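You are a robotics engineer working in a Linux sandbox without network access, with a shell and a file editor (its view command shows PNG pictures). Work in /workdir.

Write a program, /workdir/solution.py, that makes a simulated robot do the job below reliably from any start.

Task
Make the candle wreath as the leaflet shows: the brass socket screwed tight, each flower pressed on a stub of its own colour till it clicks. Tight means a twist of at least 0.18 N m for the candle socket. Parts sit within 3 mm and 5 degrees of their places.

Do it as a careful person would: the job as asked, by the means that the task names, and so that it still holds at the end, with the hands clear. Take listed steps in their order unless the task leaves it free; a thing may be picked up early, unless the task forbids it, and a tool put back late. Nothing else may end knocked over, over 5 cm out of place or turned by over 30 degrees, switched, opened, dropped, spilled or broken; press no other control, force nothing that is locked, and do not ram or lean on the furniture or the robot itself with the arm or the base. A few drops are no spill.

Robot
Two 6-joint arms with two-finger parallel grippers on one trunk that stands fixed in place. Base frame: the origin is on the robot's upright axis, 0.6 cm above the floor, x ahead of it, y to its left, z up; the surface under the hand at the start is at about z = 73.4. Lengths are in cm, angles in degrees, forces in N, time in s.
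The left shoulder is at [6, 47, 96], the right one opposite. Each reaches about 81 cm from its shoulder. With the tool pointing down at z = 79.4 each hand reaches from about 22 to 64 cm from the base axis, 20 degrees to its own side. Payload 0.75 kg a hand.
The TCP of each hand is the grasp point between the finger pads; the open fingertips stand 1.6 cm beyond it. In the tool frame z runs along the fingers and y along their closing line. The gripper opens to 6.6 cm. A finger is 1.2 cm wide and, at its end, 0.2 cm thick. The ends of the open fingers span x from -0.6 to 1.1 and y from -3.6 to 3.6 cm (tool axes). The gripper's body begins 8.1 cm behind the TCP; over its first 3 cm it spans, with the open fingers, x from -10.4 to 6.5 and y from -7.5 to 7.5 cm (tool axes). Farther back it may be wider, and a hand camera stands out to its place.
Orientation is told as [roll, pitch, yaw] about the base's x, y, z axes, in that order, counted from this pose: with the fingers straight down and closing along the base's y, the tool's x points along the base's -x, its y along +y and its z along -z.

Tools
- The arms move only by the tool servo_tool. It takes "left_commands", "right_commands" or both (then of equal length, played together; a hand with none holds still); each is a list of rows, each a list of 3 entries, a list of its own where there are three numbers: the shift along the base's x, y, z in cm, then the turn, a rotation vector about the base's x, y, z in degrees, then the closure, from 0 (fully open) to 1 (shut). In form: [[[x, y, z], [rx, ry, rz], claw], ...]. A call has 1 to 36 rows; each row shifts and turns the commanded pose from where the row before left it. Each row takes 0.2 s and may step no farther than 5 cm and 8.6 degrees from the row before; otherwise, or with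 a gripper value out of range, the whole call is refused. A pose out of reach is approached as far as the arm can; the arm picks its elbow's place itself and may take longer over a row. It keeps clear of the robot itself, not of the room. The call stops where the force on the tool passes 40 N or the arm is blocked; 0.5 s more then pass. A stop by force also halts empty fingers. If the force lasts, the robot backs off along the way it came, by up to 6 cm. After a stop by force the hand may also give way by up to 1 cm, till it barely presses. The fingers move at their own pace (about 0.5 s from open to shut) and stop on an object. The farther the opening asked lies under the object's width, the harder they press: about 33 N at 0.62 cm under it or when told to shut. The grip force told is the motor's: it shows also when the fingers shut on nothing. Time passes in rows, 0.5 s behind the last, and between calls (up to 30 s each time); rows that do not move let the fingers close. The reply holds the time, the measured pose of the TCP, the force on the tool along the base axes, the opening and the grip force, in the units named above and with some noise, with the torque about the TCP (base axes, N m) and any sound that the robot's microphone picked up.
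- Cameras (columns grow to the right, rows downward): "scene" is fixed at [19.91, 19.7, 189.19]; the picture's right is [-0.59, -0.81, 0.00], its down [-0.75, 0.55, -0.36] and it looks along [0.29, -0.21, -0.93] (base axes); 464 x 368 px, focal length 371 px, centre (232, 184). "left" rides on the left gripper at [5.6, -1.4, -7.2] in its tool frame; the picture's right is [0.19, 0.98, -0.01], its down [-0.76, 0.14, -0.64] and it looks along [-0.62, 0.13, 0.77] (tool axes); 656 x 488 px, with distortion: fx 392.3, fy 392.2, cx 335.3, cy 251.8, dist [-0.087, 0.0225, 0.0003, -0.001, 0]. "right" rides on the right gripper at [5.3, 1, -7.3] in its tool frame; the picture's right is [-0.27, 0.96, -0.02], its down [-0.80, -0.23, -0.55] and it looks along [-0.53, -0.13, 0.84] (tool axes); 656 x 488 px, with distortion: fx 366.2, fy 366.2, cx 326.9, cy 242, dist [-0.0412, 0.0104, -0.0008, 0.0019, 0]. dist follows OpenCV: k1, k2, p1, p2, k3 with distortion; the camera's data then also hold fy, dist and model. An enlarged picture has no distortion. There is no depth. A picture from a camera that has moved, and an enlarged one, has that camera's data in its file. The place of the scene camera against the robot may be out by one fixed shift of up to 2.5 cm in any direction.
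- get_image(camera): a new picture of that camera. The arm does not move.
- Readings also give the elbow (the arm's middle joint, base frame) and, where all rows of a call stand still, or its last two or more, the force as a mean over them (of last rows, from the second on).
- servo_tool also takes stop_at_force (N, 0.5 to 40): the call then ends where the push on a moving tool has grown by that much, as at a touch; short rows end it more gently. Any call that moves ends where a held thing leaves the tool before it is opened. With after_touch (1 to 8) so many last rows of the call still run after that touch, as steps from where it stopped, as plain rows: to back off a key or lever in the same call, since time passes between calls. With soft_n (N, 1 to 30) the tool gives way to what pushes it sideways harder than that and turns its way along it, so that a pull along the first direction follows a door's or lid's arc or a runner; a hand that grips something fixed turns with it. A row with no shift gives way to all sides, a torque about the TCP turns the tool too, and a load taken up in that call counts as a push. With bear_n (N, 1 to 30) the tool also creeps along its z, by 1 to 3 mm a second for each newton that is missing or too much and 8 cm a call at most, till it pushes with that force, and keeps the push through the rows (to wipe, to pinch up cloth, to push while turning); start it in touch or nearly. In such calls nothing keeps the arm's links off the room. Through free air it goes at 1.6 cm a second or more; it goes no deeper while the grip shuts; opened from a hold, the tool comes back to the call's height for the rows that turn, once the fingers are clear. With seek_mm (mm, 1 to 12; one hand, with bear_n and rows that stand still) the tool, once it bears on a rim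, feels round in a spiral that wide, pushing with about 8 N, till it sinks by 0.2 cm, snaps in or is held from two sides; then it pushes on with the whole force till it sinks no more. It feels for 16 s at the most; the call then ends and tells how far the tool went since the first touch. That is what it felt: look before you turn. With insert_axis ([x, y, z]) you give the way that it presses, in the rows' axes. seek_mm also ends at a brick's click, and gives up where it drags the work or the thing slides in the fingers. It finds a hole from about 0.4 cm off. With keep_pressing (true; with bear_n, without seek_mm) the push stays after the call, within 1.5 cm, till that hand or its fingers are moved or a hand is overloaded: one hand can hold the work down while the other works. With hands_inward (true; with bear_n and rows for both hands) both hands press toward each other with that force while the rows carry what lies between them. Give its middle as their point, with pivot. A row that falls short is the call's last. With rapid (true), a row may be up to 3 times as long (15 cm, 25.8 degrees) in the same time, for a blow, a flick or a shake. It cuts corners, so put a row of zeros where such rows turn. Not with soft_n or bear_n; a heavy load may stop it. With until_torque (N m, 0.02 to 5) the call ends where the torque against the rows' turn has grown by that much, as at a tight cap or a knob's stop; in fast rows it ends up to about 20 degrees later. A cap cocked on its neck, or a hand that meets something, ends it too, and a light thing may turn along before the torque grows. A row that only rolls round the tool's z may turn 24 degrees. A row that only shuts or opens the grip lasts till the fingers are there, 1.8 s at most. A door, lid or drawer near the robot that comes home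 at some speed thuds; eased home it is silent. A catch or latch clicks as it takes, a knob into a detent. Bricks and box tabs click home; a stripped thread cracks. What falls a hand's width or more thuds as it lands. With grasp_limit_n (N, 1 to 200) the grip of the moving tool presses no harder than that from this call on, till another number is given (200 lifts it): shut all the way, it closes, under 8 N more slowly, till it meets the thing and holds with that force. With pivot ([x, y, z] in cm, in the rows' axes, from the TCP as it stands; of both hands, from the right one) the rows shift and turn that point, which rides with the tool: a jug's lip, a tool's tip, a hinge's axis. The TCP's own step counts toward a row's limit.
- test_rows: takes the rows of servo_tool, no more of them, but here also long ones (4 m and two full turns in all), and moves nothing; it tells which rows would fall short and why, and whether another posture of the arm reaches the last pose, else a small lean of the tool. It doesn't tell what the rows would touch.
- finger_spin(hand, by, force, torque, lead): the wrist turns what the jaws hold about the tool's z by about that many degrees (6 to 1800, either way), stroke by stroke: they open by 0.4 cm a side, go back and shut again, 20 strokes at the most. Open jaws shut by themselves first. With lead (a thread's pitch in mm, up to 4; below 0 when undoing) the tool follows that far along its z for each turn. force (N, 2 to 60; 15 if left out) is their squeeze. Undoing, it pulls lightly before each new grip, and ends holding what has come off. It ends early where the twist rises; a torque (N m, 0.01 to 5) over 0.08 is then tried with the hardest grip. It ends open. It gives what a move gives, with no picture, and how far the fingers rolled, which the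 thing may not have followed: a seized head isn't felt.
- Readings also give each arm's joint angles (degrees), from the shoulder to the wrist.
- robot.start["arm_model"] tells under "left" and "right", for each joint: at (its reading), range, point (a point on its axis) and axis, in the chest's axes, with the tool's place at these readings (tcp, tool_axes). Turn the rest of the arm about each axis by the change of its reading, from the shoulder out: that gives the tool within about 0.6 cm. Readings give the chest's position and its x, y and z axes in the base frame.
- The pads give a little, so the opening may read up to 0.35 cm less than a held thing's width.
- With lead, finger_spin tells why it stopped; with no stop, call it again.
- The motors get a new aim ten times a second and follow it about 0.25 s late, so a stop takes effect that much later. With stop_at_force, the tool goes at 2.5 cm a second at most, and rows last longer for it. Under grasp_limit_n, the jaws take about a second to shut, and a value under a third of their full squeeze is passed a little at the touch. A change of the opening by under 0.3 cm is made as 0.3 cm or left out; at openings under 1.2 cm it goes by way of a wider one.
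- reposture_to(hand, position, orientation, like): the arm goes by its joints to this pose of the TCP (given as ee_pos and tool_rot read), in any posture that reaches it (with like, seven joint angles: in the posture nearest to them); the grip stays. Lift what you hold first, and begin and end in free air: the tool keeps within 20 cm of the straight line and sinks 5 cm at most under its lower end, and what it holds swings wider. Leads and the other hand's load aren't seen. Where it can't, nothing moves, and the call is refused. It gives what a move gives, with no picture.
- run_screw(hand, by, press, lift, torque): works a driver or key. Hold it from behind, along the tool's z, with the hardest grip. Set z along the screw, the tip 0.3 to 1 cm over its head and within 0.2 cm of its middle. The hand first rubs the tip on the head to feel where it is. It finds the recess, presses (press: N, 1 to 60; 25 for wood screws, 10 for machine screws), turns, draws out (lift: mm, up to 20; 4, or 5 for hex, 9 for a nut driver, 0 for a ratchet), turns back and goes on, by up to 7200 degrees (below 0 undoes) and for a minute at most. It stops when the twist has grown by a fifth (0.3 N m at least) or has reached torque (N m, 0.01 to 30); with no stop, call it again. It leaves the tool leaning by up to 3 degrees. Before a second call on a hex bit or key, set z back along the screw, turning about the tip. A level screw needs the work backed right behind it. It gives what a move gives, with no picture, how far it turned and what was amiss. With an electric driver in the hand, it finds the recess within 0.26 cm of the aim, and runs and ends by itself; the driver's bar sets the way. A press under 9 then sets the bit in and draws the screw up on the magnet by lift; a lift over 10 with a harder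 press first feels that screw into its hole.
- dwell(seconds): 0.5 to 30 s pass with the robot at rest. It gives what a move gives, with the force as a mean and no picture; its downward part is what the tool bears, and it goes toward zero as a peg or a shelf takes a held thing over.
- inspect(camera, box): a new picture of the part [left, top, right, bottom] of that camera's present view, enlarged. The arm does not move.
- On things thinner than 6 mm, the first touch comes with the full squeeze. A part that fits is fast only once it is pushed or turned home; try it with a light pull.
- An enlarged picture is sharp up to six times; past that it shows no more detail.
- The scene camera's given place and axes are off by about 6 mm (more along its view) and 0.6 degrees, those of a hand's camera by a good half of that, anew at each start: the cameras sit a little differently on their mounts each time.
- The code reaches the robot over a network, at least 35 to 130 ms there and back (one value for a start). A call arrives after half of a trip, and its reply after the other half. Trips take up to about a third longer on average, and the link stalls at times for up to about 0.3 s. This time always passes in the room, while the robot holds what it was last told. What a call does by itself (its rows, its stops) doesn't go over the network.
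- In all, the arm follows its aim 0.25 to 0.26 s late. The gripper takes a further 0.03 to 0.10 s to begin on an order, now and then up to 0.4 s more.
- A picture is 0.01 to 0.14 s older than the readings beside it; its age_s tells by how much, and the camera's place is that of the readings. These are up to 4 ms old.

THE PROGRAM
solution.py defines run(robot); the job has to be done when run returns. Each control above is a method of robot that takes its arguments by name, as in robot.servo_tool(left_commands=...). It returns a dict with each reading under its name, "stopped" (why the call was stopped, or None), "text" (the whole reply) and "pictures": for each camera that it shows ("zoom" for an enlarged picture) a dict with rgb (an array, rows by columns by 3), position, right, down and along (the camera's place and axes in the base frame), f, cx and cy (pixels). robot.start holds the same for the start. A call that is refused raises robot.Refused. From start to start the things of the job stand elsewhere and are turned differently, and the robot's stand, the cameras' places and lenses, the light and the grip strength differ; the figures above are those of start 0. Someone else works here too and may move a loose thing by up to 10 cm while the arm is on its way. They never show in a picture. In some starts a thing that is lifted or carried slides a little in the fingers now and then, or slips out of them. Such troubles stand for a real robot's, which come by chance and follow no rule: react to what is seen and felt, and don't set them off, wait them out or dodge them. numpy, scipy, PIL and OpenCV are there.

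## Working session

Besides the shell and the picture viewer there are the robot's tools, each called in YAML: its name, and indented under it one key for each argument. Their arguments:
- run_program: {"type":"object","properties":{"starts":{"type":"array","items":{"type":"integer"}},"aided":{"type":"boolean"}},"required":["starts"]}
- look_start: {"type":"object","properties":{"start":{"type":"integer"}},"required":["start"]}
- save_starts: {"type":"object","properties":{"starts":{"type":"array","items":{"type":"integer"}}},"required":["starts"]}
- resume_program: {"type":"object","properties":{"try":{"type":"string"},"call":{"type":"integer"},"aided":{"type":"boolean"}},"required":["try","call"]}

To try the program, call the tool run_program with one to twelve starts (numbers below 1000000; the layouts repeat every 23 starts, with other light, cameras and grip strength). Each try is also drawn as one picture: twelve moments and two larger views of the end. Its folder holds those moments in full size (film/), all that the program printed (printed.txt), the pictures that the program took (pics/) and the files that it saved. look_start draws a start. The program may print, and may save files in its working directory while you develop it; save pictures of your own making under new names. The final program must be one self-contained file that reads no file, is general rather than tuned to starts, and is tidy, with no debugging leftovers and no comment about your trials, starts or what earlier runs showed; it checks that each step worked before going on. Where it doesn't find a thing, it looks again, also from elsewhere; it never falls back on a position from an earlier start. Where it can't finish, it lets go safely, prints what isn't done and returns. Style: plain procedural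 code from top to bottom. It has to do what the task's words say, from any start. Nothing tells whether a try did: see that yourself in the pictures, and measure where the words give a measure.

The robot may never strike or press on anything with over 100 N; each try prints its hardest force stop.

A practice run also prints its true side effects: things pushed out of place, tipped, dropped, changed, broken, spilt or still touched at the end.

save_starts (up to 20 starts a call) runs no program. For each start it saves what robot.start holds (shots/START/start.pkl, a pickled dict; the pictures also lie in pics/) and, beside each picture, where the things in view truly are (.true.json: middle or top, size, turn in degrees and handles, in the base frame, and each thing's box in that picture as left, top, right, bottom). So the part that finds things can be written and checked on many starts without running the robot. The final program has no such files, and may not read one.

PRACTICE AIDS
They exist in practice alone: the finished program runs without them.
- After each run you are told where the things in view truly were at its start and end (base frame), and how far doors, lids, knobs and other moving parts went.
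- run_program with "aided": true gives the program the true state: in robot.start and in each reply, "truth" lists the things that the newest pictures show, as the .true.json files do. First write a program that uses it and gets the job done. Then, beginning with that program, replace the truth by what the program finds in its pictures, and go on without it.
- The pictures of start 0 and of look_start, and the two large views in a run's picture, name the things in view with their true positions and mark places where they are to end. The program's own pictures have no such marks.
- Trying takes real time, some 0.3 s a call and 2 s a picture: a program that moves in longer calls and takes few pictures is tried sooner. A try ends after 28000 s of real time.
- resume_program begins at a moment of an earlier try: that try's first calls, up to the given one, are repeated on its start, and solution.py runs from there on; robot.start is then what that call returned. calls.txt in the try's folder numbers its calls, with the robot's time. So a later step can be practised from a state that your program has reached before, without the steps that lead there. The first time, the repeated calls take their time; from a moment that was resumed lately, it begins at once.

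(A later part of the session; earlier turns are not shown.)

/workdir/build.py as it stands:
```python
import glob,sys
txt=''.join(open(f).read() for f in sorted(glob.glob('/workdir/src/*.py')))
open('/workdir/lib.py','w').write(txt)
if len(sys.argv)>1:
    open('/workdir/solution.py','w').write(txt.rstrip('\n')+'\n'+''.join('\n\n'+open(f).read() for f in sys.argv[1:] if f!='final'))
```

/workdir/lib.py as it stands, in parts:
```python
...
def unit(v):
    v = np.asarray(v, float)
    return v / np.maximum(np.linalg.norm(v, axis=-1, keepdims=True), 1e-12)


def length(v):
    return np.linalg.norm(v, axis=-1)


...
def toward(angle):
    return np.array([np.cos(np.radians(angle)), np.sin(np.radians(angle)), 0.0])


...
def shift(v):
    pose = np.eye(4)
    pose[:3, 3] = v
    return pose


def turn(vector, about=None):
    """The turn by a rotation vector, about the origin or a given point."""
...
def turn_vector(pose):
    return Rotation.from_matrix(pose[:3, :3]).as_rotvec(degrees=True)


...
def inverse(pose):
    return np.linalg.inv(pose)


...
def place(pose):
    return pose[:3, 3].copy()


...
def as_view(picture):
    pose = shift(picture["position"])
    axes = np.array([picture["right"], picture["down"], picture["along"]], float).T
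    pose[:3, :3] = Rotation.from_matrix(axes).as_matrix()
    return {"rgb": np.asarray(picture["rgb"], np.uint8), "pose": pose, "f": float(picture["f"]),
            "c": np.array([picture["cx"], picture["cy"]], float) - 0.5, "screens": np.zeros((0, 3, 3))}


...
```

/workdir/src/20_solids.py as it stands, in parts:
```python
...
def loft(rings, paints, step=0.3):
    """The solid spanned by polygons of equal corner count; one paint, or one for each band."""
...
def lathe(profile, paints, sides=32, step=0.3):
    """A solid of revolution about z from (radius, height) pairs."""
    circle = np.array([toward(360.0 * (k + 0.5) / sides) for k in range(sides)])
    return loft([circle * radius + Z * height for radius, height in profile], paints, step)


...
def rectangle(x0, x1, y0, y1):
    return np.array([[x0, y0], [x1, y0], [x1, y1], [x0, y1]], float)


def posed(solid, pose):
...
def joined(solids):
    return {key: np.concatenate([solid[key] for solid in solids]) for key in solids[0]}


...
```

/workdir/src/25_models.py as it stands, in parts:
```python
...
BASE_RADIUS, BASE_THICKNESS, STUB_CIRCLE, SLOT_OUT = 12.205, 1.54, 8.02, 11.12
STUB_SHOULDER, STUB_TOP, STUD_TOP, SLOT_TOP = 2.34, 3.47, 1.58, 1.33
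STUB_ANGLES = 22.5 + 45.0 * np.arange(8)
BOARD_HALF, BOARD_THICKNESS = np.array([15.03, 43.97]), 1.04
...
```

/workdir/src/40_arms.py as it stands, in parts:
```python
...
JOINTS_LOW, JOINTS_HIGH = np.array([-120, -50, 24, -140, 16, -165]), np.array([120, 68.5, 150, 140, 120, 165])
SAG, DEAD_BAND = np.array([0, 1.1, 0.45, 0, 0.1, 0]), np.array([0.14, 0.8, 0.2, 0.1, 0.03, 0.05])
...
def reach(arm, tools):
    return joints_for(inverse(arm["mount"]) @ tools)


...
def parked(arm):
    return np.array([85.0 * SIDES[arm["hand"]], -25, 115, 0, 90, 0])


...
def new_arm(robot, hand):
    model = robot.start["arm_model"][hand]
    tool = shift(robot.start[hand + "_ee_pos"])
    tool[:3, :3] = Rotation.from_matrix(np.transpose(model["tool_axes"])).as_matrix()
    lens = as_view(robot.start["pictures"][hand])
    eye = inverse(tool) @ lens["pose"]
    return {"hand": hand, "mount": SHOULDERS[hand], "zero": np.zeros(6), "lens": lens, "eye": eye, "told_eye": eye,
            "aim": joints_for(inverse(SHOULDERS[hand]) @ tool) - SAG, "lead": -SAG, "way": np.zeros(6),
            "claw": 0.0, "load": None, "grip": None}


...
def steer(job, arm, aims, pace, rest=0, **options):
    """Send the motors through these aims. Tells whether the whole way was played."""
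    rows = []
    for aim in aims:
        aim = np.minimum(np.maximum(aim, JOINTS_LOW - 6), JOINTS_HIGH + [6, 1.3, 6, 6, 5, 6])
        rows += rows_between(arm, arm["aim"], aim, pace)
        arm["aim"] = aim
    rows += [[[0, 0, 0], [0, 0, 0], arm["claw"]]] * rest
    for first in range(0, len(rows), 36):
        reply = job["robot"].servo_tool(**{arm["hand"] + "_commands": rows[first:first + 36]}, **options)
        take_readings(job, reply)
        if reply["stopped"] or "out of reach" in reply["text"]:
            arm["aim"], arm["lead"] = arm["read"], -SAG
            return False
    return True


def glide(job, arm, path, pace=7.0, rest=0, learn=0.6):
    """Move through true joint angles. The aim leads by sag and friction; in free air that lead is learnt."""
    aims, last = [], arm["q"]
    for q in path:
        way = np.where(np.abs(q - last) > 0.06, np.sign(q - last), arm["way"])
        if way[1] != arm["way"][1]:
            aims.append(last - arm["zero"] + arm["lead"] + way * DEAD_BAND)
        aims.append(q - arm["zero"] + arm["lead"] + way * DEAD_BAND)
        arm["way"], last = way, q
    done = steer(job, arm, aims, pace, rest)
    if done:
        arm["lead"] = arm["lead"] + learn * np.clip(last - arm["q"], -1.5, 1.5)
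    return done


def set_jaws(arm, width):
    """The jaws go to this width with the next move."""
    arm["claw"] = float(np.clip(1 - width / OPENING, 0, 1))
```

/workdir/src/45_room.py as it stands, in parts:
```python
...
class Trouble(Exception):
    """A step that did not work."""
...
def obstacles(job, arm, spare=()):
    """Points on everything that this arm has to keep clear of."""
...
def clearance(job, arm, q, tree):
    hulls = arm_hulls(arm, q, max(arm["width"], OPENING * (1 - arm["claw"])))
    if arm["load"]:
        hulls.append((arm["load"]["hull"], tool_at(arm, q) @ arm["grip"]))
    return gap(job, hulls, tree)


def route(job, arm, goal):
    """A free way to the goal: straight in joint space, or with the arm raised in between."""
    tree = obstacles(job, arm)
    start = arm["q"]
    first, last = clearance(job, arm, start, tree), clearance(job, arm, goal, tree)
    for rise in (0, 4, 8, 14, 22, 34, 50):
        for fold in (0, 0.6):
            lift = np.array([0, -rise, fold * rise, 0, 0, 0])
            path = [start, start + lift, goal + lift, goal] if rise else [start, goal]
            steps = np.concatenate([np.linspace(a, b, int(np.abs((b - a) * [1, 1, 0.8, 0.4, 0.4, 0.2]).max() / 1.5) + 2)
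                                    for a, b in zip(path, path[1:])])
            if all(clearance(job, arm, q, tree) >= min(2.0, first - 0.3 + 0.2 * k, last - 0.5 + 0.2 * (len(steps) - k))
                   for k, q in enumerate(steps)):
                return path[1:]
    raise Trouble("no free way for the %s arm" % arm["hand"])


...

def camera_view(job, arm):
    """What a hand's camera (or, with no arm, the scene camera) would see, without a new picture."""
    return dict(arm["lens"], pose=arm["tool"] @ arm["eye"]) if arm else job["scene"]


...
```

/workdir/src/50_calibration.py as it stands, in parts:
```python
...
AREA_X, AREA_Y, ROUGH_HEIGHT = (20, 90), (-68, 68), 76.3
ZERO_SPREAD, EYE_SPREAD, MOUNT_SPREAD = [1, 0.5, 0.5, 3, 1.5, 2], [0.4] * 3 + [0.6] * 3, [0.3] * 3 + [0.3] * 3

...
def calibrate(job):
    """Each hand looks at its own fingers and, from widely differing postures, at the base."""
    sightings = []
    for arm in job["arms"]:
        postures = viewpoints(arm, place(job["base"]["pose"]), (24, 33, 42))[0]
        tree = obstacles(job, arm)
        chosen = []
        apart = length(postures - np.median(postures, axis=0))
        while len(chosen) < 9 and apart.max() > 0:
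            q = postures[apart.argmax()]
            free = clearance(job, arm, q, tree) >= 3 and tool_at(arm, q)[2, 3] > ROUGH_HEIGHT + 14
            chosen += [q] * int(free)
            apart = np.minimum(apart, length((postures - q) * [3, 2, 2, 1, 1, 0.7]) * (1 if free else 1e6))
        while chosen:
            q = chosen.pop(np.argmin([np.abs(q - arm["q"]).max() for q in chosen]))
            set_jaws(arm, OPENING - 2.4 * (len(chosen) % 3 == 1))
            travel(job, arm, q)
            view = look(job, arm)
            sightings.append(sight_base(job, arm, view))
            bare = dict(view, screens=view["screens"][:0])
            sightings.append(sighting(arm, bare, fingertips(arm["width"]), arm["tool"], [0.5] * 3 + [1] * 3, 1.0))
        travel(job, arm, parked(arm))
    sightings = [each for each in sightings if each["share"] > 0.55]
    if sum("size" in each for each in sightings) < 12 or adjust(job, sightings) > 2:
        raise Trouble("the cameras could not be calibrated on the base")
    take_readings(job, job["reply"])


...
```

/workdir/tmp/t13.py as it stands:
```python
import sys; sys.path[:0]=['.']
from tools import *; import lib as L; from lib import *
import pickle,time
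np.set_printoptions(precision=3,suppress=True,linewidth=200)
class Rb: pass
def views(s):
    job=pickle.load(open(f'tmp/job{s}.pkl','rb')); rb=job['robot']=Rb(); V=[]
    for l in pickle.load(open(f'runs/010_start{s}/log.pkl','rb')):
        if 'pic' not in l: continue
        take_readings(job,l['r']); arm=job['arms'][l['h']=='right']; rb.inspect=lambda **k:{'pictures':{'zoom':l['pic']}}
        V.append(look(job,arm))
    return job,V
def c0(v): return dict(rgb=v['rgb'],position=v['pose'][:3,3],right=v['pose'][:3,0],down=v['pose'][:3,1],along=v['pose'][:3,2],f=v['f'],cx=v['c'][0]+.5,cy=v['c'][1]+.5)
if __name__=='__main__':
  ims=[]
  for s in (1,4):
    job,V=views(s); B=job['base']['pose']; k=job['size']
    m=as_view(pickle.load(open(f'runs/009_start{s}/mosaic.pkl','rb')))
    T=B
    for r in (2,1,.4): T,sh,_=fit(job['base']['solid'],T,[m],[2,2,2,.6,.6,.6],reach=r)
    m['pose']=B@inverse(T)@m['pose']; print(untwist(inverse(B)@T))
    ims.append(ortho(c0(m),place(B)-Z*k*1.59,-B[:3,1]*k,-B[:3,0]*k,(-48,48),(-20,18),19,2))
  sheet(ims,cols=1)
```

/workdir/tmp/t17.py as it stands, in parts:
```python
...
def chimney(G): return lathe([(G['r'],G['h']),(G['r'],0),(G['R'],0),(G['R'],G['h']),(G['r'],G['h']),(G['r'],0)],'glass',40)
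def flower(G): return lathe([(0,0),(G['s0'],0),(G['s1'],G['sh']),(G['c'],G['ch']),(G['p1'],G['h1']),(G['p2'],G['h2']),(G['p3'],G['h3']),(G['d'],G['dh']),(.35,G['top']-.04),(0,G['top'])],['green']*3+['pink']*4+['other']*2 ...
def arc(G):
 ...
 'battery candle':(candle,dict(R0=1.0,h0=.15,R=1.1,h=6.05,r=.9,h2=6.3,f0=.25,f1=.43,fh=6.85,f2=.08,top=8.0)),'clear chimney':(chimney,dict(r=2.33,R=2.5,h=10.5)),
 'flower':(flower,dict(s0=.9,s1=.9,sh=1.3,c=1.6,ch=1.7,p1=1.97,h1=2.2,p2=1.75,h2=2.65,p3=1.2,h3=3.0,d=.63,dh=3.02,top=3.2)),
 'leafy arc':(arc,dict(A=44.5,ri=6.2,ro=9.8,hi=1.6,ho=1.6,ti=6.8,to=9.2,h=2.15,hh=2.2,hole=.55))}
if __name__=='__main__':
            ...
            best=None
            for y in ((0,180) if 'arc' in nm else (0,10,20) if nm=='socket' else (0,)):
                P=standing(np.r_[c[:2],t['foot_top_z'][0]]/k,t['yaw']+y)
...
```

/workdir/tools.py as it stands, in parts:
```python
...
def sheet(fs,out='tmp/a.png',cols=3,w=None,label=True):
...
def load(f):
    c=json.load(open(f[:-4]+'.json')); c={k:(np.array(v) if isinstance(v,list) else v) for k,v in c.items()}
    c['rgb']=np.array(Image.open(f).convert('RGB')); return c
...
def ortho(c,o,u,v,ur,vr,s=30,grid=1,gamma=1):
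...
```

View /workdir/tmp/a.png

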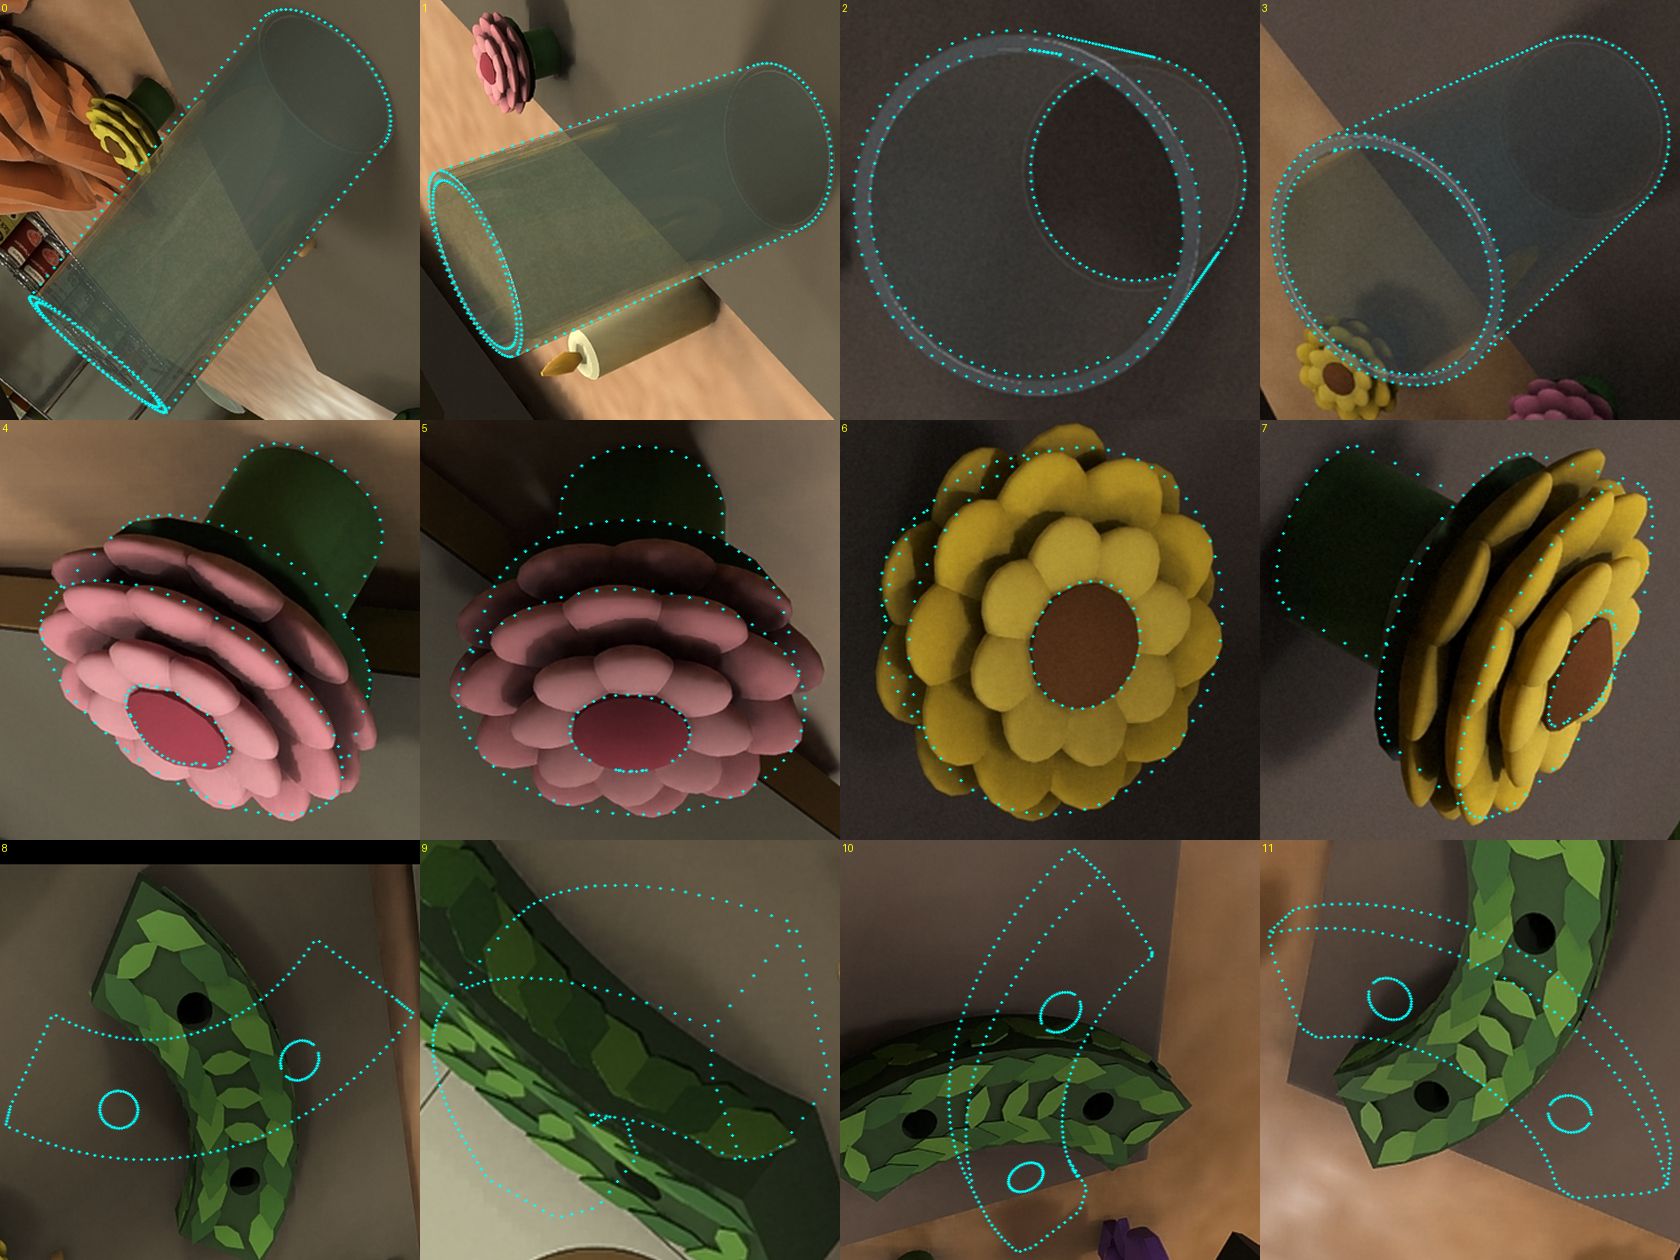

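```bash
cd /workdir && python3 - <<'E'
s=open('tmp/t17.py').read()
s=s.replace("(0,180) if 'arc'","(90,270) if 'arc'")
s=s.replace("dict(A=44.5,ri=6.2,ro=9.8,hi=1.6,ho=1.6,ti=6.8,to=9.2,h=2.15,hh=2.2,hole=.55)","dict(A=44.3,ri=6.2,ro=9.8,hi=1.8,ho=1.8,ti=6.6,to=9.4,h=2.12,hh=2.15,hole=.55)")
s=s.replace("(G['p1'],G['h1']),(G['p2'],G['h2']),(G['p3'],G['h3']),(G['d'],G['dh']),(.35,G['top']-.04),(0,G['top'])],['green']*3+['pink']*4+['other']*2,32)","(1.3,G['h1']-.25),(G['p1'],G['h1']),(1.2,G['h2']-.25),(G['p2'],G['h2']),(.9,G['h3']-.2),(G['p3'],G['h3']),(G['d'],G['dh']),(.35,G['top']-.04),(0,G['top'])],['green']*4+['pink']*6+['other']*2,32)").replace("p1=1.97,h1=2.2,p2=1.75","p1=1.9,h1=2.2,p2=1.7")
open('tmp/t17.py','w').write(s)
E
python3 tmp/t17.py flower arc
```

```text
pink silk flower 0.4191194843206406 -0.9956269820423955
yellow silk flower 0.4410282885022959 -1.0523084988642921
yellow silk flower 0.3636166086703941 -0.03207691111258271
share 0.531 s0=0.880 s1=0.931 sh=1.340 c=1.594 ch=1.714 p1=1.807 h1=2.249 p2=1.782 h2=2.749 p3=1.241 h3=2.990 d=0.615 dh=3.009 top=3.256
share 0.535 s0=0.883 s1=0.924 sh=1.329 c=1.595 ch=1.712 p1=1.819 h1=2.252 p2=1.781 h2=2.750 p3=1.238 h3=2.991 d=0.616 dh=3.008 top=3.253
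share 0.538 s0=0.883 s1=0.919 sh=1.327 c=1.596 ch=1.713 p1=1.822 h1=2.254 p2=1.780 h2=2.749 p3=1.237 h3=2.994 d=0.616 dh=3.008 top=3.254
[np.float64(79.25212816513805), np.float64(79.20430641403772), np.float64(80.20473538821412)] [np.float64(80.27194325239473), np.float64(80.26796614639103)]
leafy arc 0.5360884497892454 -0.010887798592449371
leafy arc 0.5640543358710314 -0.008360580406161944
share 0.661 A=44.197 ri=6.213 ro=9.837 hi=2.085 ho=2.158 ti=6.208 to=9.822 h=2.094 hh=2.102 hole=0.559
share 0.670 A=44.191 ri=6.215 ro=9.831 hi=2.107 ho=2.097 ti=6.211 to=9.828 h=2.097 hh=2.104 hole=0.559
share 0.666 A=44.191 ri=6.215 ro=9.829 hi=2.105 ho=2.094 ti=6.208 to=9.851 h=2.102 hh=2.104 hole=0.559
[np.float64(80.2718828688874), np.float64(80.28957144249928)] [np.float64(80.27194325239473), np.float64(80.26796614639103)]
```

View /workdir/tmp/a.png

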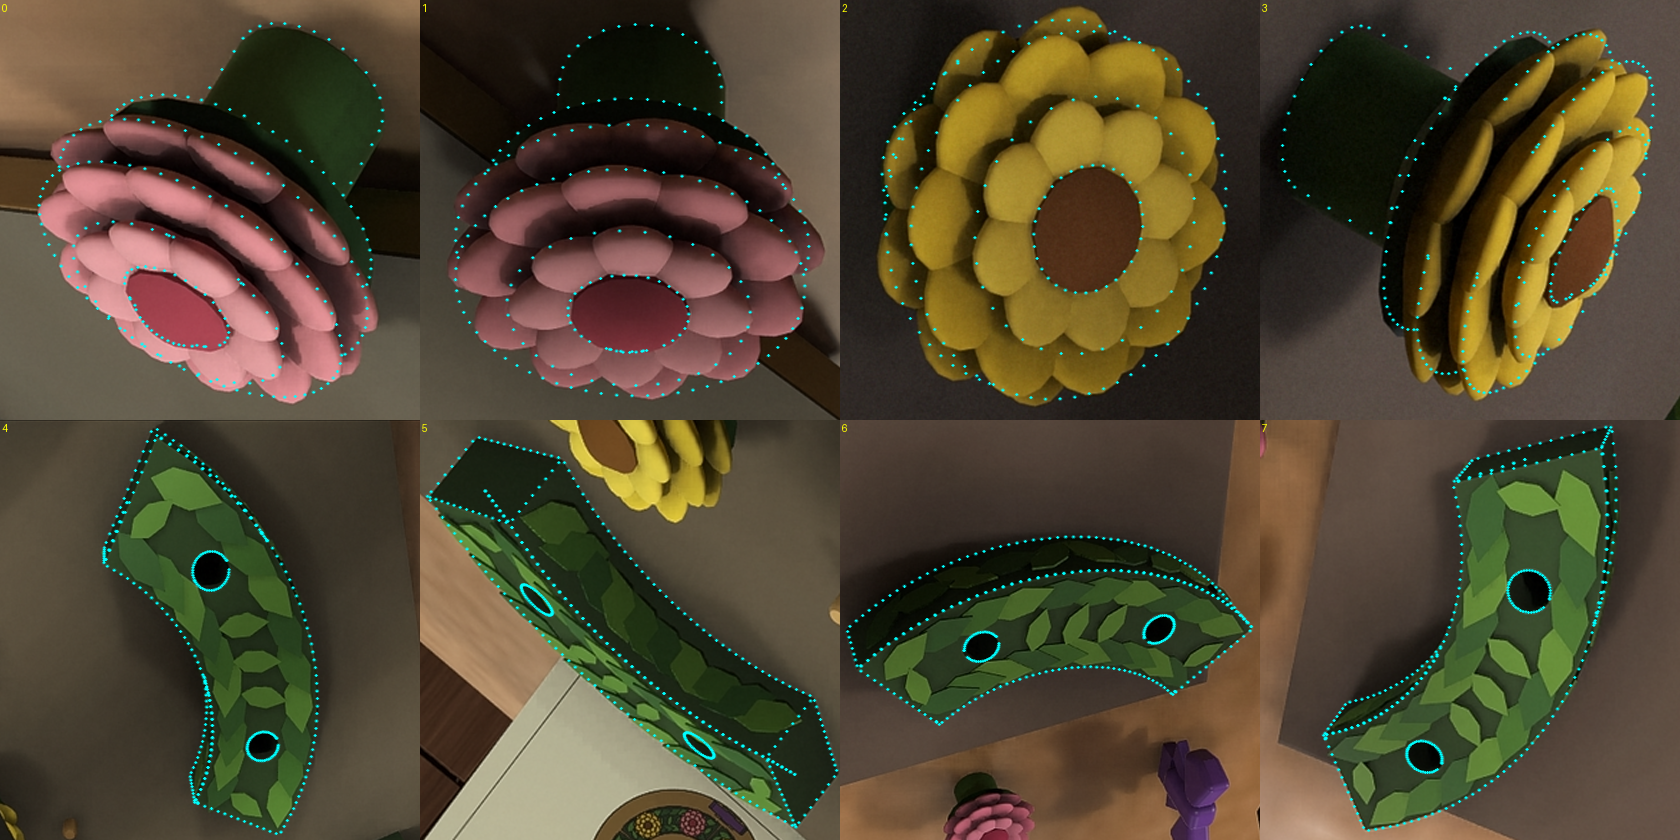

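```bash
cd /workdir && cat >> src/25_models.py <<'E'
def ring_solid():
    profile = [(0.47, RING_FLOOR), (0.47, 0), (2.905, 0), (2.905, RING_FLOOR), (2.905, 1.31), (2.64, 1.31), (2.64, RING_FLOOR)]
    return lathe(profile + profile[:2], ["other"] * 3 + ["brass"] * 5, 40)


def socket_solid():
    profile = [(0, 1.5), (0.36, 1.5), (0.36, 0), (1.6, 0), (1.6, 1.87), (1.6, 3.66), (1.19, 3.66), (1.19, SOCKET_FLOOR),
               (0, SOCKET_FLOOR)]
    return lathe(profile, ["other"] * 4 + ["brass"] * 4, 12)


def arc_solid():
    """A quarter of the wreath; its origin lies under its middle and its outer side toward +x."""
    section = np.array([(6.21, 0), (6.21, 2.1), (9.83, 2.1), (9.83, 0)])
    rings = [section[:, :1] * toward(angle) + section[:, 1:] * Z for angle in np.linspace(-44.2, 44.2, 15)]
    body = loft([np.tile(rings[0].mean(0), (4, 1))] + rings + [np.tile(rings[-1].mean(0), (4, 1))], "green")
    hole = lathe([(0.66, 2.101), (0.56, 2.101), (0.56, 0), (0.66, 0)], "other", 16, 0.2)
    holes = [posed(hole, shift(toward(angle) * STUB_CIRCLE)) for angle in (-22.5, 22.5)]
    return posed(joined([body] + holes), shift(-X * STUB_CIRCLE))


def flower_solid(colour):
    stem = [(0, 1.1), (0.32, 1.1), (0.32, 0), (0.88, 0), (0.92, 1.31), (1.6, 1.69), (1.3, 1.98)]
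    petals = [(1.84, 2.23), (1.2, 2.48), (1.76, 2.73), (0.9, 2.77), (1.24, 2.97), (0.616, 2.99)]
    return lathe(stem + petals + [(0.35, 3.18), (0, 3.22)], ["green"] * 6 + [colour] * 6 + ["other"] * 2, 24)


def slab(corners, half, bevel):
    """A piece of the bow: a convex, counter-clockwise polygon in the x-z plane, with bevelled edges."""
    outer = np.array(corners, float)
    inward = unit(np.roll(outer, -1, 0) - outer)[:, ::-1] * [-1, 1]
    mitre = inward + np.roll(inward, 1, 0)
    inner = outer + bevel * mitre / (mitre * inward).sum(1)[:, None]
    middle = outer * 0 + outer.mean(0)
    layers = [(middle, -half), (inner, -half), (outer, bevel - half), (outer, half - bevel), (inner, half), (middle, half)]
    return posed(loft([np.c_[ring, [y] * len(ring)] for ring, y in layers], "purple", 0.25), turn(X * 90))


def bow_solid():
    wing = slab([(0.5, 2.9), (2.56, 2.26), (3.0, 3.38), (2.56, 4.6), (0.5, 3.75)], 0.515, 0.13)
    tail = slab([(0.5, 1.87), (1.02, 1.13), (2.07, 1.2), (0.5, 3.14)], 0.27, 0.02)
    knot = [(0.48, 1.1), (0.68, 1.35), (0.68, 3.8), (0.48, 4.05)]
    knot = slab(knot + [(-x, z) for x, z in knot[::-1]], 0.6, 0.2)
    steps = [(0, 0, 0), (0.87, 0.19, 0), (1.005, 0.313, 0.14), (1.005, 0.313, 1.09), (0, 0, 1.09)]
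    tab = loft([np.c_[rectangle(-x, x, -y, y), [z] * 4] for x, y, z in steps], "purple", 0.2)
    return joined([knot, tab] + [posed(piece, turn(Z * angle)) for piece in (wing, tail) for angle in (0, 180)])


def candle_solid():
    body = [(0, 0), (0.98, 0), (1.105, 0.12), (1.105, 5.95), (0.915, 6.18), (0.2, 6.18)]
    return lathe(body + [(0.457, 6.8), (0.11, 7.98), (0, 7.98)], ["cream"] * 5 + ["brass"] * 3, 24)


def chimney_solid():
    profile = [(2.27, CHIMNEY_HEIGHT), (2.27, 0), (2.5, 0), (2.5, CHIMNEY_HEIGHT)]
    return lathe(profile + profile[:2], "glass", 40)


E
python3 - <<'E'
import re
p='/workdir/src/25_models.py'; s=open(p).read()
s=s.replace("STUB_ANGLES = 22.5","RING_FLOOR, SOCKET_FLOOR, CHIMNEY_HEIGHT = 0.22, 1.84, 10.45\nSTUB_ANGLES = 22.5"); open(p,'w').write(s)
p='/workdir/src/40_arms.py'; s=open(p).read()
s=s.replace('''- SAG, "lead": -SAG, "way"''','''- SAG, "way"''').replace('''arm["aim"], arm["lead"] = arm["read"], -SAG''','''arm["aim"] = arm["read"]''')
s=s.replace('''arm["zero"] + arm["lead"] + way''','''arm["zero"] - SAG + way''').replace('''arm["lead"] = arm["lead"] + learn * np.clip(last - arm["q"], -1.5, 1.5)''','''arm["aim"] = arm["aim"] - learn * np.clip(last - arm["q"], -1.5, 1.5)''')
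s=s.replace('''The aim leads by sag and friction; in free air that lead is learnt.''','''The aim leads by sag and friction; a miss in free air corrects it.''').replace("learn=0.6","learn=0.7")
s+='''def line(start, end, step):
    """Poses along a straight line."""
    way, spin = place(end) - place(start), turn_vector(end @ inverse(start))
    shares = np.linspace(0, 1, int(max(length(way), length(spin) / 4) / step) + 2)[1:]
    return np.array([shift(way * share) @ turn(spin * share, place(start)) @ start for share in shares])


def move(job, arm, goal, step=1.0, learn=0.7):
    """Take the tool along a straight line."""
    return glide(job, arm, reach(arm, line(arm["tool"], goal, step)), rest=1, learn=learn)


def work_jaws(job, arm, width, force=200):
    set_jaws(arm, width)
    steer(job, arm, [], 1, rest=2, grasp_limit_n=force)


'''
open(p,'w').write(s)
p='/workdir/src/45_room.py'; s=open(p).read()
a=s.index("def route("); b=s.index("def camera_view")
s=s[:a]+'''def detours(start, goal):
    """Ways through joint space: straight, with the arm raised ever more, and then by way of other postures."""
    yield [start, goal]
    lifts = [np.array([0, -rise, fold * rise, 0, 0, 0]) for rise in (3, 6, 10, 15, 22, 34, 50) for fold in (0, 0.6)]
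    for lift in lifts:
        yield [start, start + lift, goal + lift, goal]
    chance = np.random.default_rng(0)
    for _ in range(60):
        one, two = chance.choice(lifts[:10], 2)
        between = (start + goal) / 2 + chance.uniform([-20, -50, -20, -40, -40, -60], [20, -10, 30, 40, 20, 60])
        yield [start, start + one, between, goal + two, goal]


def route(job, arm, goal):
    """A way to the goal that keeps well clear of everything, except where it begins and ends."""
    tree = obstacles(job, arm)
    first, last = clearance(job, arm, arm["q"], tree), clearance(job, arm, goal, tree)
    for path in detours(arm["q"], goal):
        path[1:-1] = [np.clip(q, JOINTS_LOW, JOINTS_HIGH) for q in path[1:-1]]
        steps = np.concatenate([np.linspace(a, b, int(np.abs((b - a) * [1, 1, 0.8, 0.4, 0.4, 0.2]).max() / 1.5) + 2)[1:]
                                for a, b in zip(path, path[1:])])
        if all(clearance(job, arm, q, tree) >= min(2.0, first - 0.2 + 0.2 * k, last - 0.4 + 0.2 * (len(steps) - k))
               for k, q in enumerate(steps)):
            return path[1:]
    raise Trouble("no free way for the %s arm" % arm["hand"])


def travel(job, arm, goal):
    for _ in range(3):
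        if glide(job, arm, route(job, arm, goal), 5.0 if arm["load"] else 7.0, rest=2):
            return
    raise Trouble("the %s arm is held up" % arm["hand"])


def park(job, arm):
    if np.abs(arm["q"] - parked(arm)).max() > 8:
        travel(job, arm, parked(arm))


'''+s[b:]
open(p,'w').write(s)
p='/workdir/src/50_calibration.py'; s=open(p).read()
s=s.replace("[0.4] * 3 + [0.6] * 3, [0.3] * 3 + [0.3] * 3","[0.3, 0.3] + [0.6] * 4, [0.3] * 6")
s=s.replace('''            travel(job, arm, q)
            view''','''            try:
                travel(job, arm, q)
            except Trouble:
                continue
            view''').replace("        travel(job, arm, parked(arm))\n    sightings","        park(job, arm)\n    sightings")
open(p,'w').write(s)
E
python3 build.py; python3 - <<'E'
import pickle
import sys; sys.path[:0]=['/workdir']
job,m,truth,out=pickle.load(open('/workdir/runs/014_start4/close.pkl','rb'))
print({k:v for k,v in job['reply'].items() if k not in('pictures','truth')})
E
cat runs/014_start7/printed.txt | cut -c1-200; head -20 runs/014_start7/calls.txt | cut -c1-200
```

```text
{'stopped': None, 'text': "t: 383.2\nleft_ee_pos: [8.32, 25.12, 106.04]\nleft_tool_rot: [1.4, -1.0, -87.1]\nleft_contact_force: [1.2, -4.1, 2.5]\nleft_mean force: [0.96, -4.27, 1.44]\nleft_moment: [-0.14, -0.06, 0.0]\nleft_gripper_width: 6.61\nleft_finger_force: 0.2\nleft_joint angles: [85.2, -27.1, 0.0, 116.0, -1.3, 90.1, -2.0]\nleft_elbow: [5.27, 55.29, 125.38]\nright_ee_pos: [7.52, -24.93, 105.77]\nright_tool_rot: [1.5, -1.3, 86.8]\nright_contact_force: [0.3, 0.4, -3.0]\nright_mean force: [0.16, 0.36, -3.16]\nright_moment: [0.12, 0.06, 0.02]\nright_gripper_width: 6.61\nright_finger_force: 0.0\nright_joint angles: [84.6, -27.0, 0.0, 116.4, 1.6, 89.3, -2.2]\nright_elbow: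 [5.2, -55.3, 125.4]\nright joints allow a turn about the tool's z of: [170.0, -170.0]\nchest position: [0.0, 0.01, 96.01]\nchest axes: [[1.0, 0.0, 0.0], [0.0, 1.0, 0.0], [0.0, 0.0, 1.0]]", 't': 383.2, 'left_ee_pos': [8.32, 25.12, 106.04], 'left_tool_rot': [1.4, -1.0, -87.1], 'left_contact_force': [1.2, -4.1, 2.5], 'left_mean force': [0.96, -4.27, 1.44], 'left_moment': [-0.14, -0.06, 0.0], 'left_gripper_width': 6.61, 'left_finger_force': 0.2, 'left_joint angles': [85.2, -27.1, 0.0, 116.0, -1.3, 90.1, -2.0], 'left_elbow': [5.27, 55.29, 125.38], 'right_ee_pos': [7.52, -24.93, 105.77], 'right_tool_rot': [1.5, -1.3, 86.8], 'right_contact_force': [0.3, 0.4, -3.0], 'right_mean force': [0.16, 0.36, -3.16], 'right_moment': [0.12, 0.06, 0.02], 'right_gripper_width': 6.61, 'right_finger_force': 0.0, 'right_joint angles': [84.6, -27.0, 0.0, 116.4, 1.6, 89.3, -2.2], 'right_elbow': [5.2, -55.3, 125.4], "right joints allow a turn about the tool's z of": [170.0, -170.0], 'chest position': [0.0, 0.01, 96.01], 'chest axes': [[1.0, 0.0, 0.0], [0.0, 1.0, 0.0], [0.0, 0.0, 1.0]]}
[54.241 -9.321 76.278  0.     0.     5.394] 0.9324026660689758 115.5
    [-0.692  0.027 -0.218  0.714 -1.659  0.929] [ 0.282  0.07  -0.442 -0.054  0.144 -0.56 ] [-0.037 -0.197  0.03   0.013  0.127 -0.061] [-0.01  -0.57  -0.461  0.021  0.095 -0.082]
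    [ 0.161  0.189 -0.149 -2.768  1.196 -1.834] [ 0.064  0.158 -1.076 -0.201  0.321 -0.069] [ 0.022  0.2   -0.03  -0.206 -0.092  0.014] [-0.223 -0.625 -1.052  0.279  0.798 -0.418]
[{'name': 'leafy arc', 'centre': [59.4, 27.1, 75.9], 'size': [12.7, 5.0, 2.0], 'yaw': 85.0, 'tilt': 0, 'foot_top_z': [74.8, 76.9]}, {'name': 'leafy arc', 'centre': [60.4, 12.2, 75.9], 'size': [12.7, 5
brass drip ring [-0.013 -0.454 -0.034  0.344 -0.215  0.108] [-0.172 -0.89  -0.71  -0.105  0.318 -0.212]
leafy arc [ 0.508  0.417 -0.685  0.294  0.749  0.269] [-0.262 -1.221 -0.823  0.186  0.125 -0.117]
pink silk flower [ 0.008 -0.183  0.3    0.778 -0.371 -0.746] [-0.001 -0.761 -0.63  -0.288  0.566  0.391]
purple bow [ 0.322  0.102  0.003 -0.247 -0.027  0.968] [-0.201 -1.221 -0.807  0.066  0.395 -0.273]
battery candle [ 0.108  0.641 -1.459 -0.815  0.695 -0.031] [-0.008 -1.2   -0.533  0.287  0.506  0.199]
clear chimney [-0.176 -1.486  3.789 -0.892 -2.013 -1.874] [ 0.228 -0.89  -0.836 -0.197  0.728  0.493]
yellow silk flower [ 0.144  0.998 -1.778 -0.02   0.721  0.03 ] [-0.276 -1.387 -0.353  0.588  0.673 -0.47 ]
1 4.2 s servo_tool
2 8.2 s servo_tool
3 8.3 s inspect
4 8.5 s inspect
5 8.7 s inspect
6 8.8 s inspect
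7 8.9 s inspect
8 9.1 s inspect
9 9.2 s inspect
10 9.3 s inspect
11 9.5 s inspect
12 9.6 s inspect
13 9.8 s inspect
14 9.9 s inspect
15 10.0 s inspect
16 10.2 s inspect
17 10.3 s inspect
18 16.2 s servo_tool
19 16.4 s inspect
20 19.6 s servo_tool
```

```bash
cd /workdir && cat > tmp/t18.py <<'E'
import sys; sys.path[:0]=['.','tmp']
from t13 import *
ims=[]
for s in range(12):
    m=as_view(pickle.load(open(f'runs/009_start{s}/mosaic.pkl','rb')))
    im=ortho(c0(m),[0,0,75],-Y,-X,(-75,75),(-95,-10),3.7,10); ims.append(im)
sheet(ims,cols=3)
E
python3 tmp/t18.py
```

```text
(no output)
```

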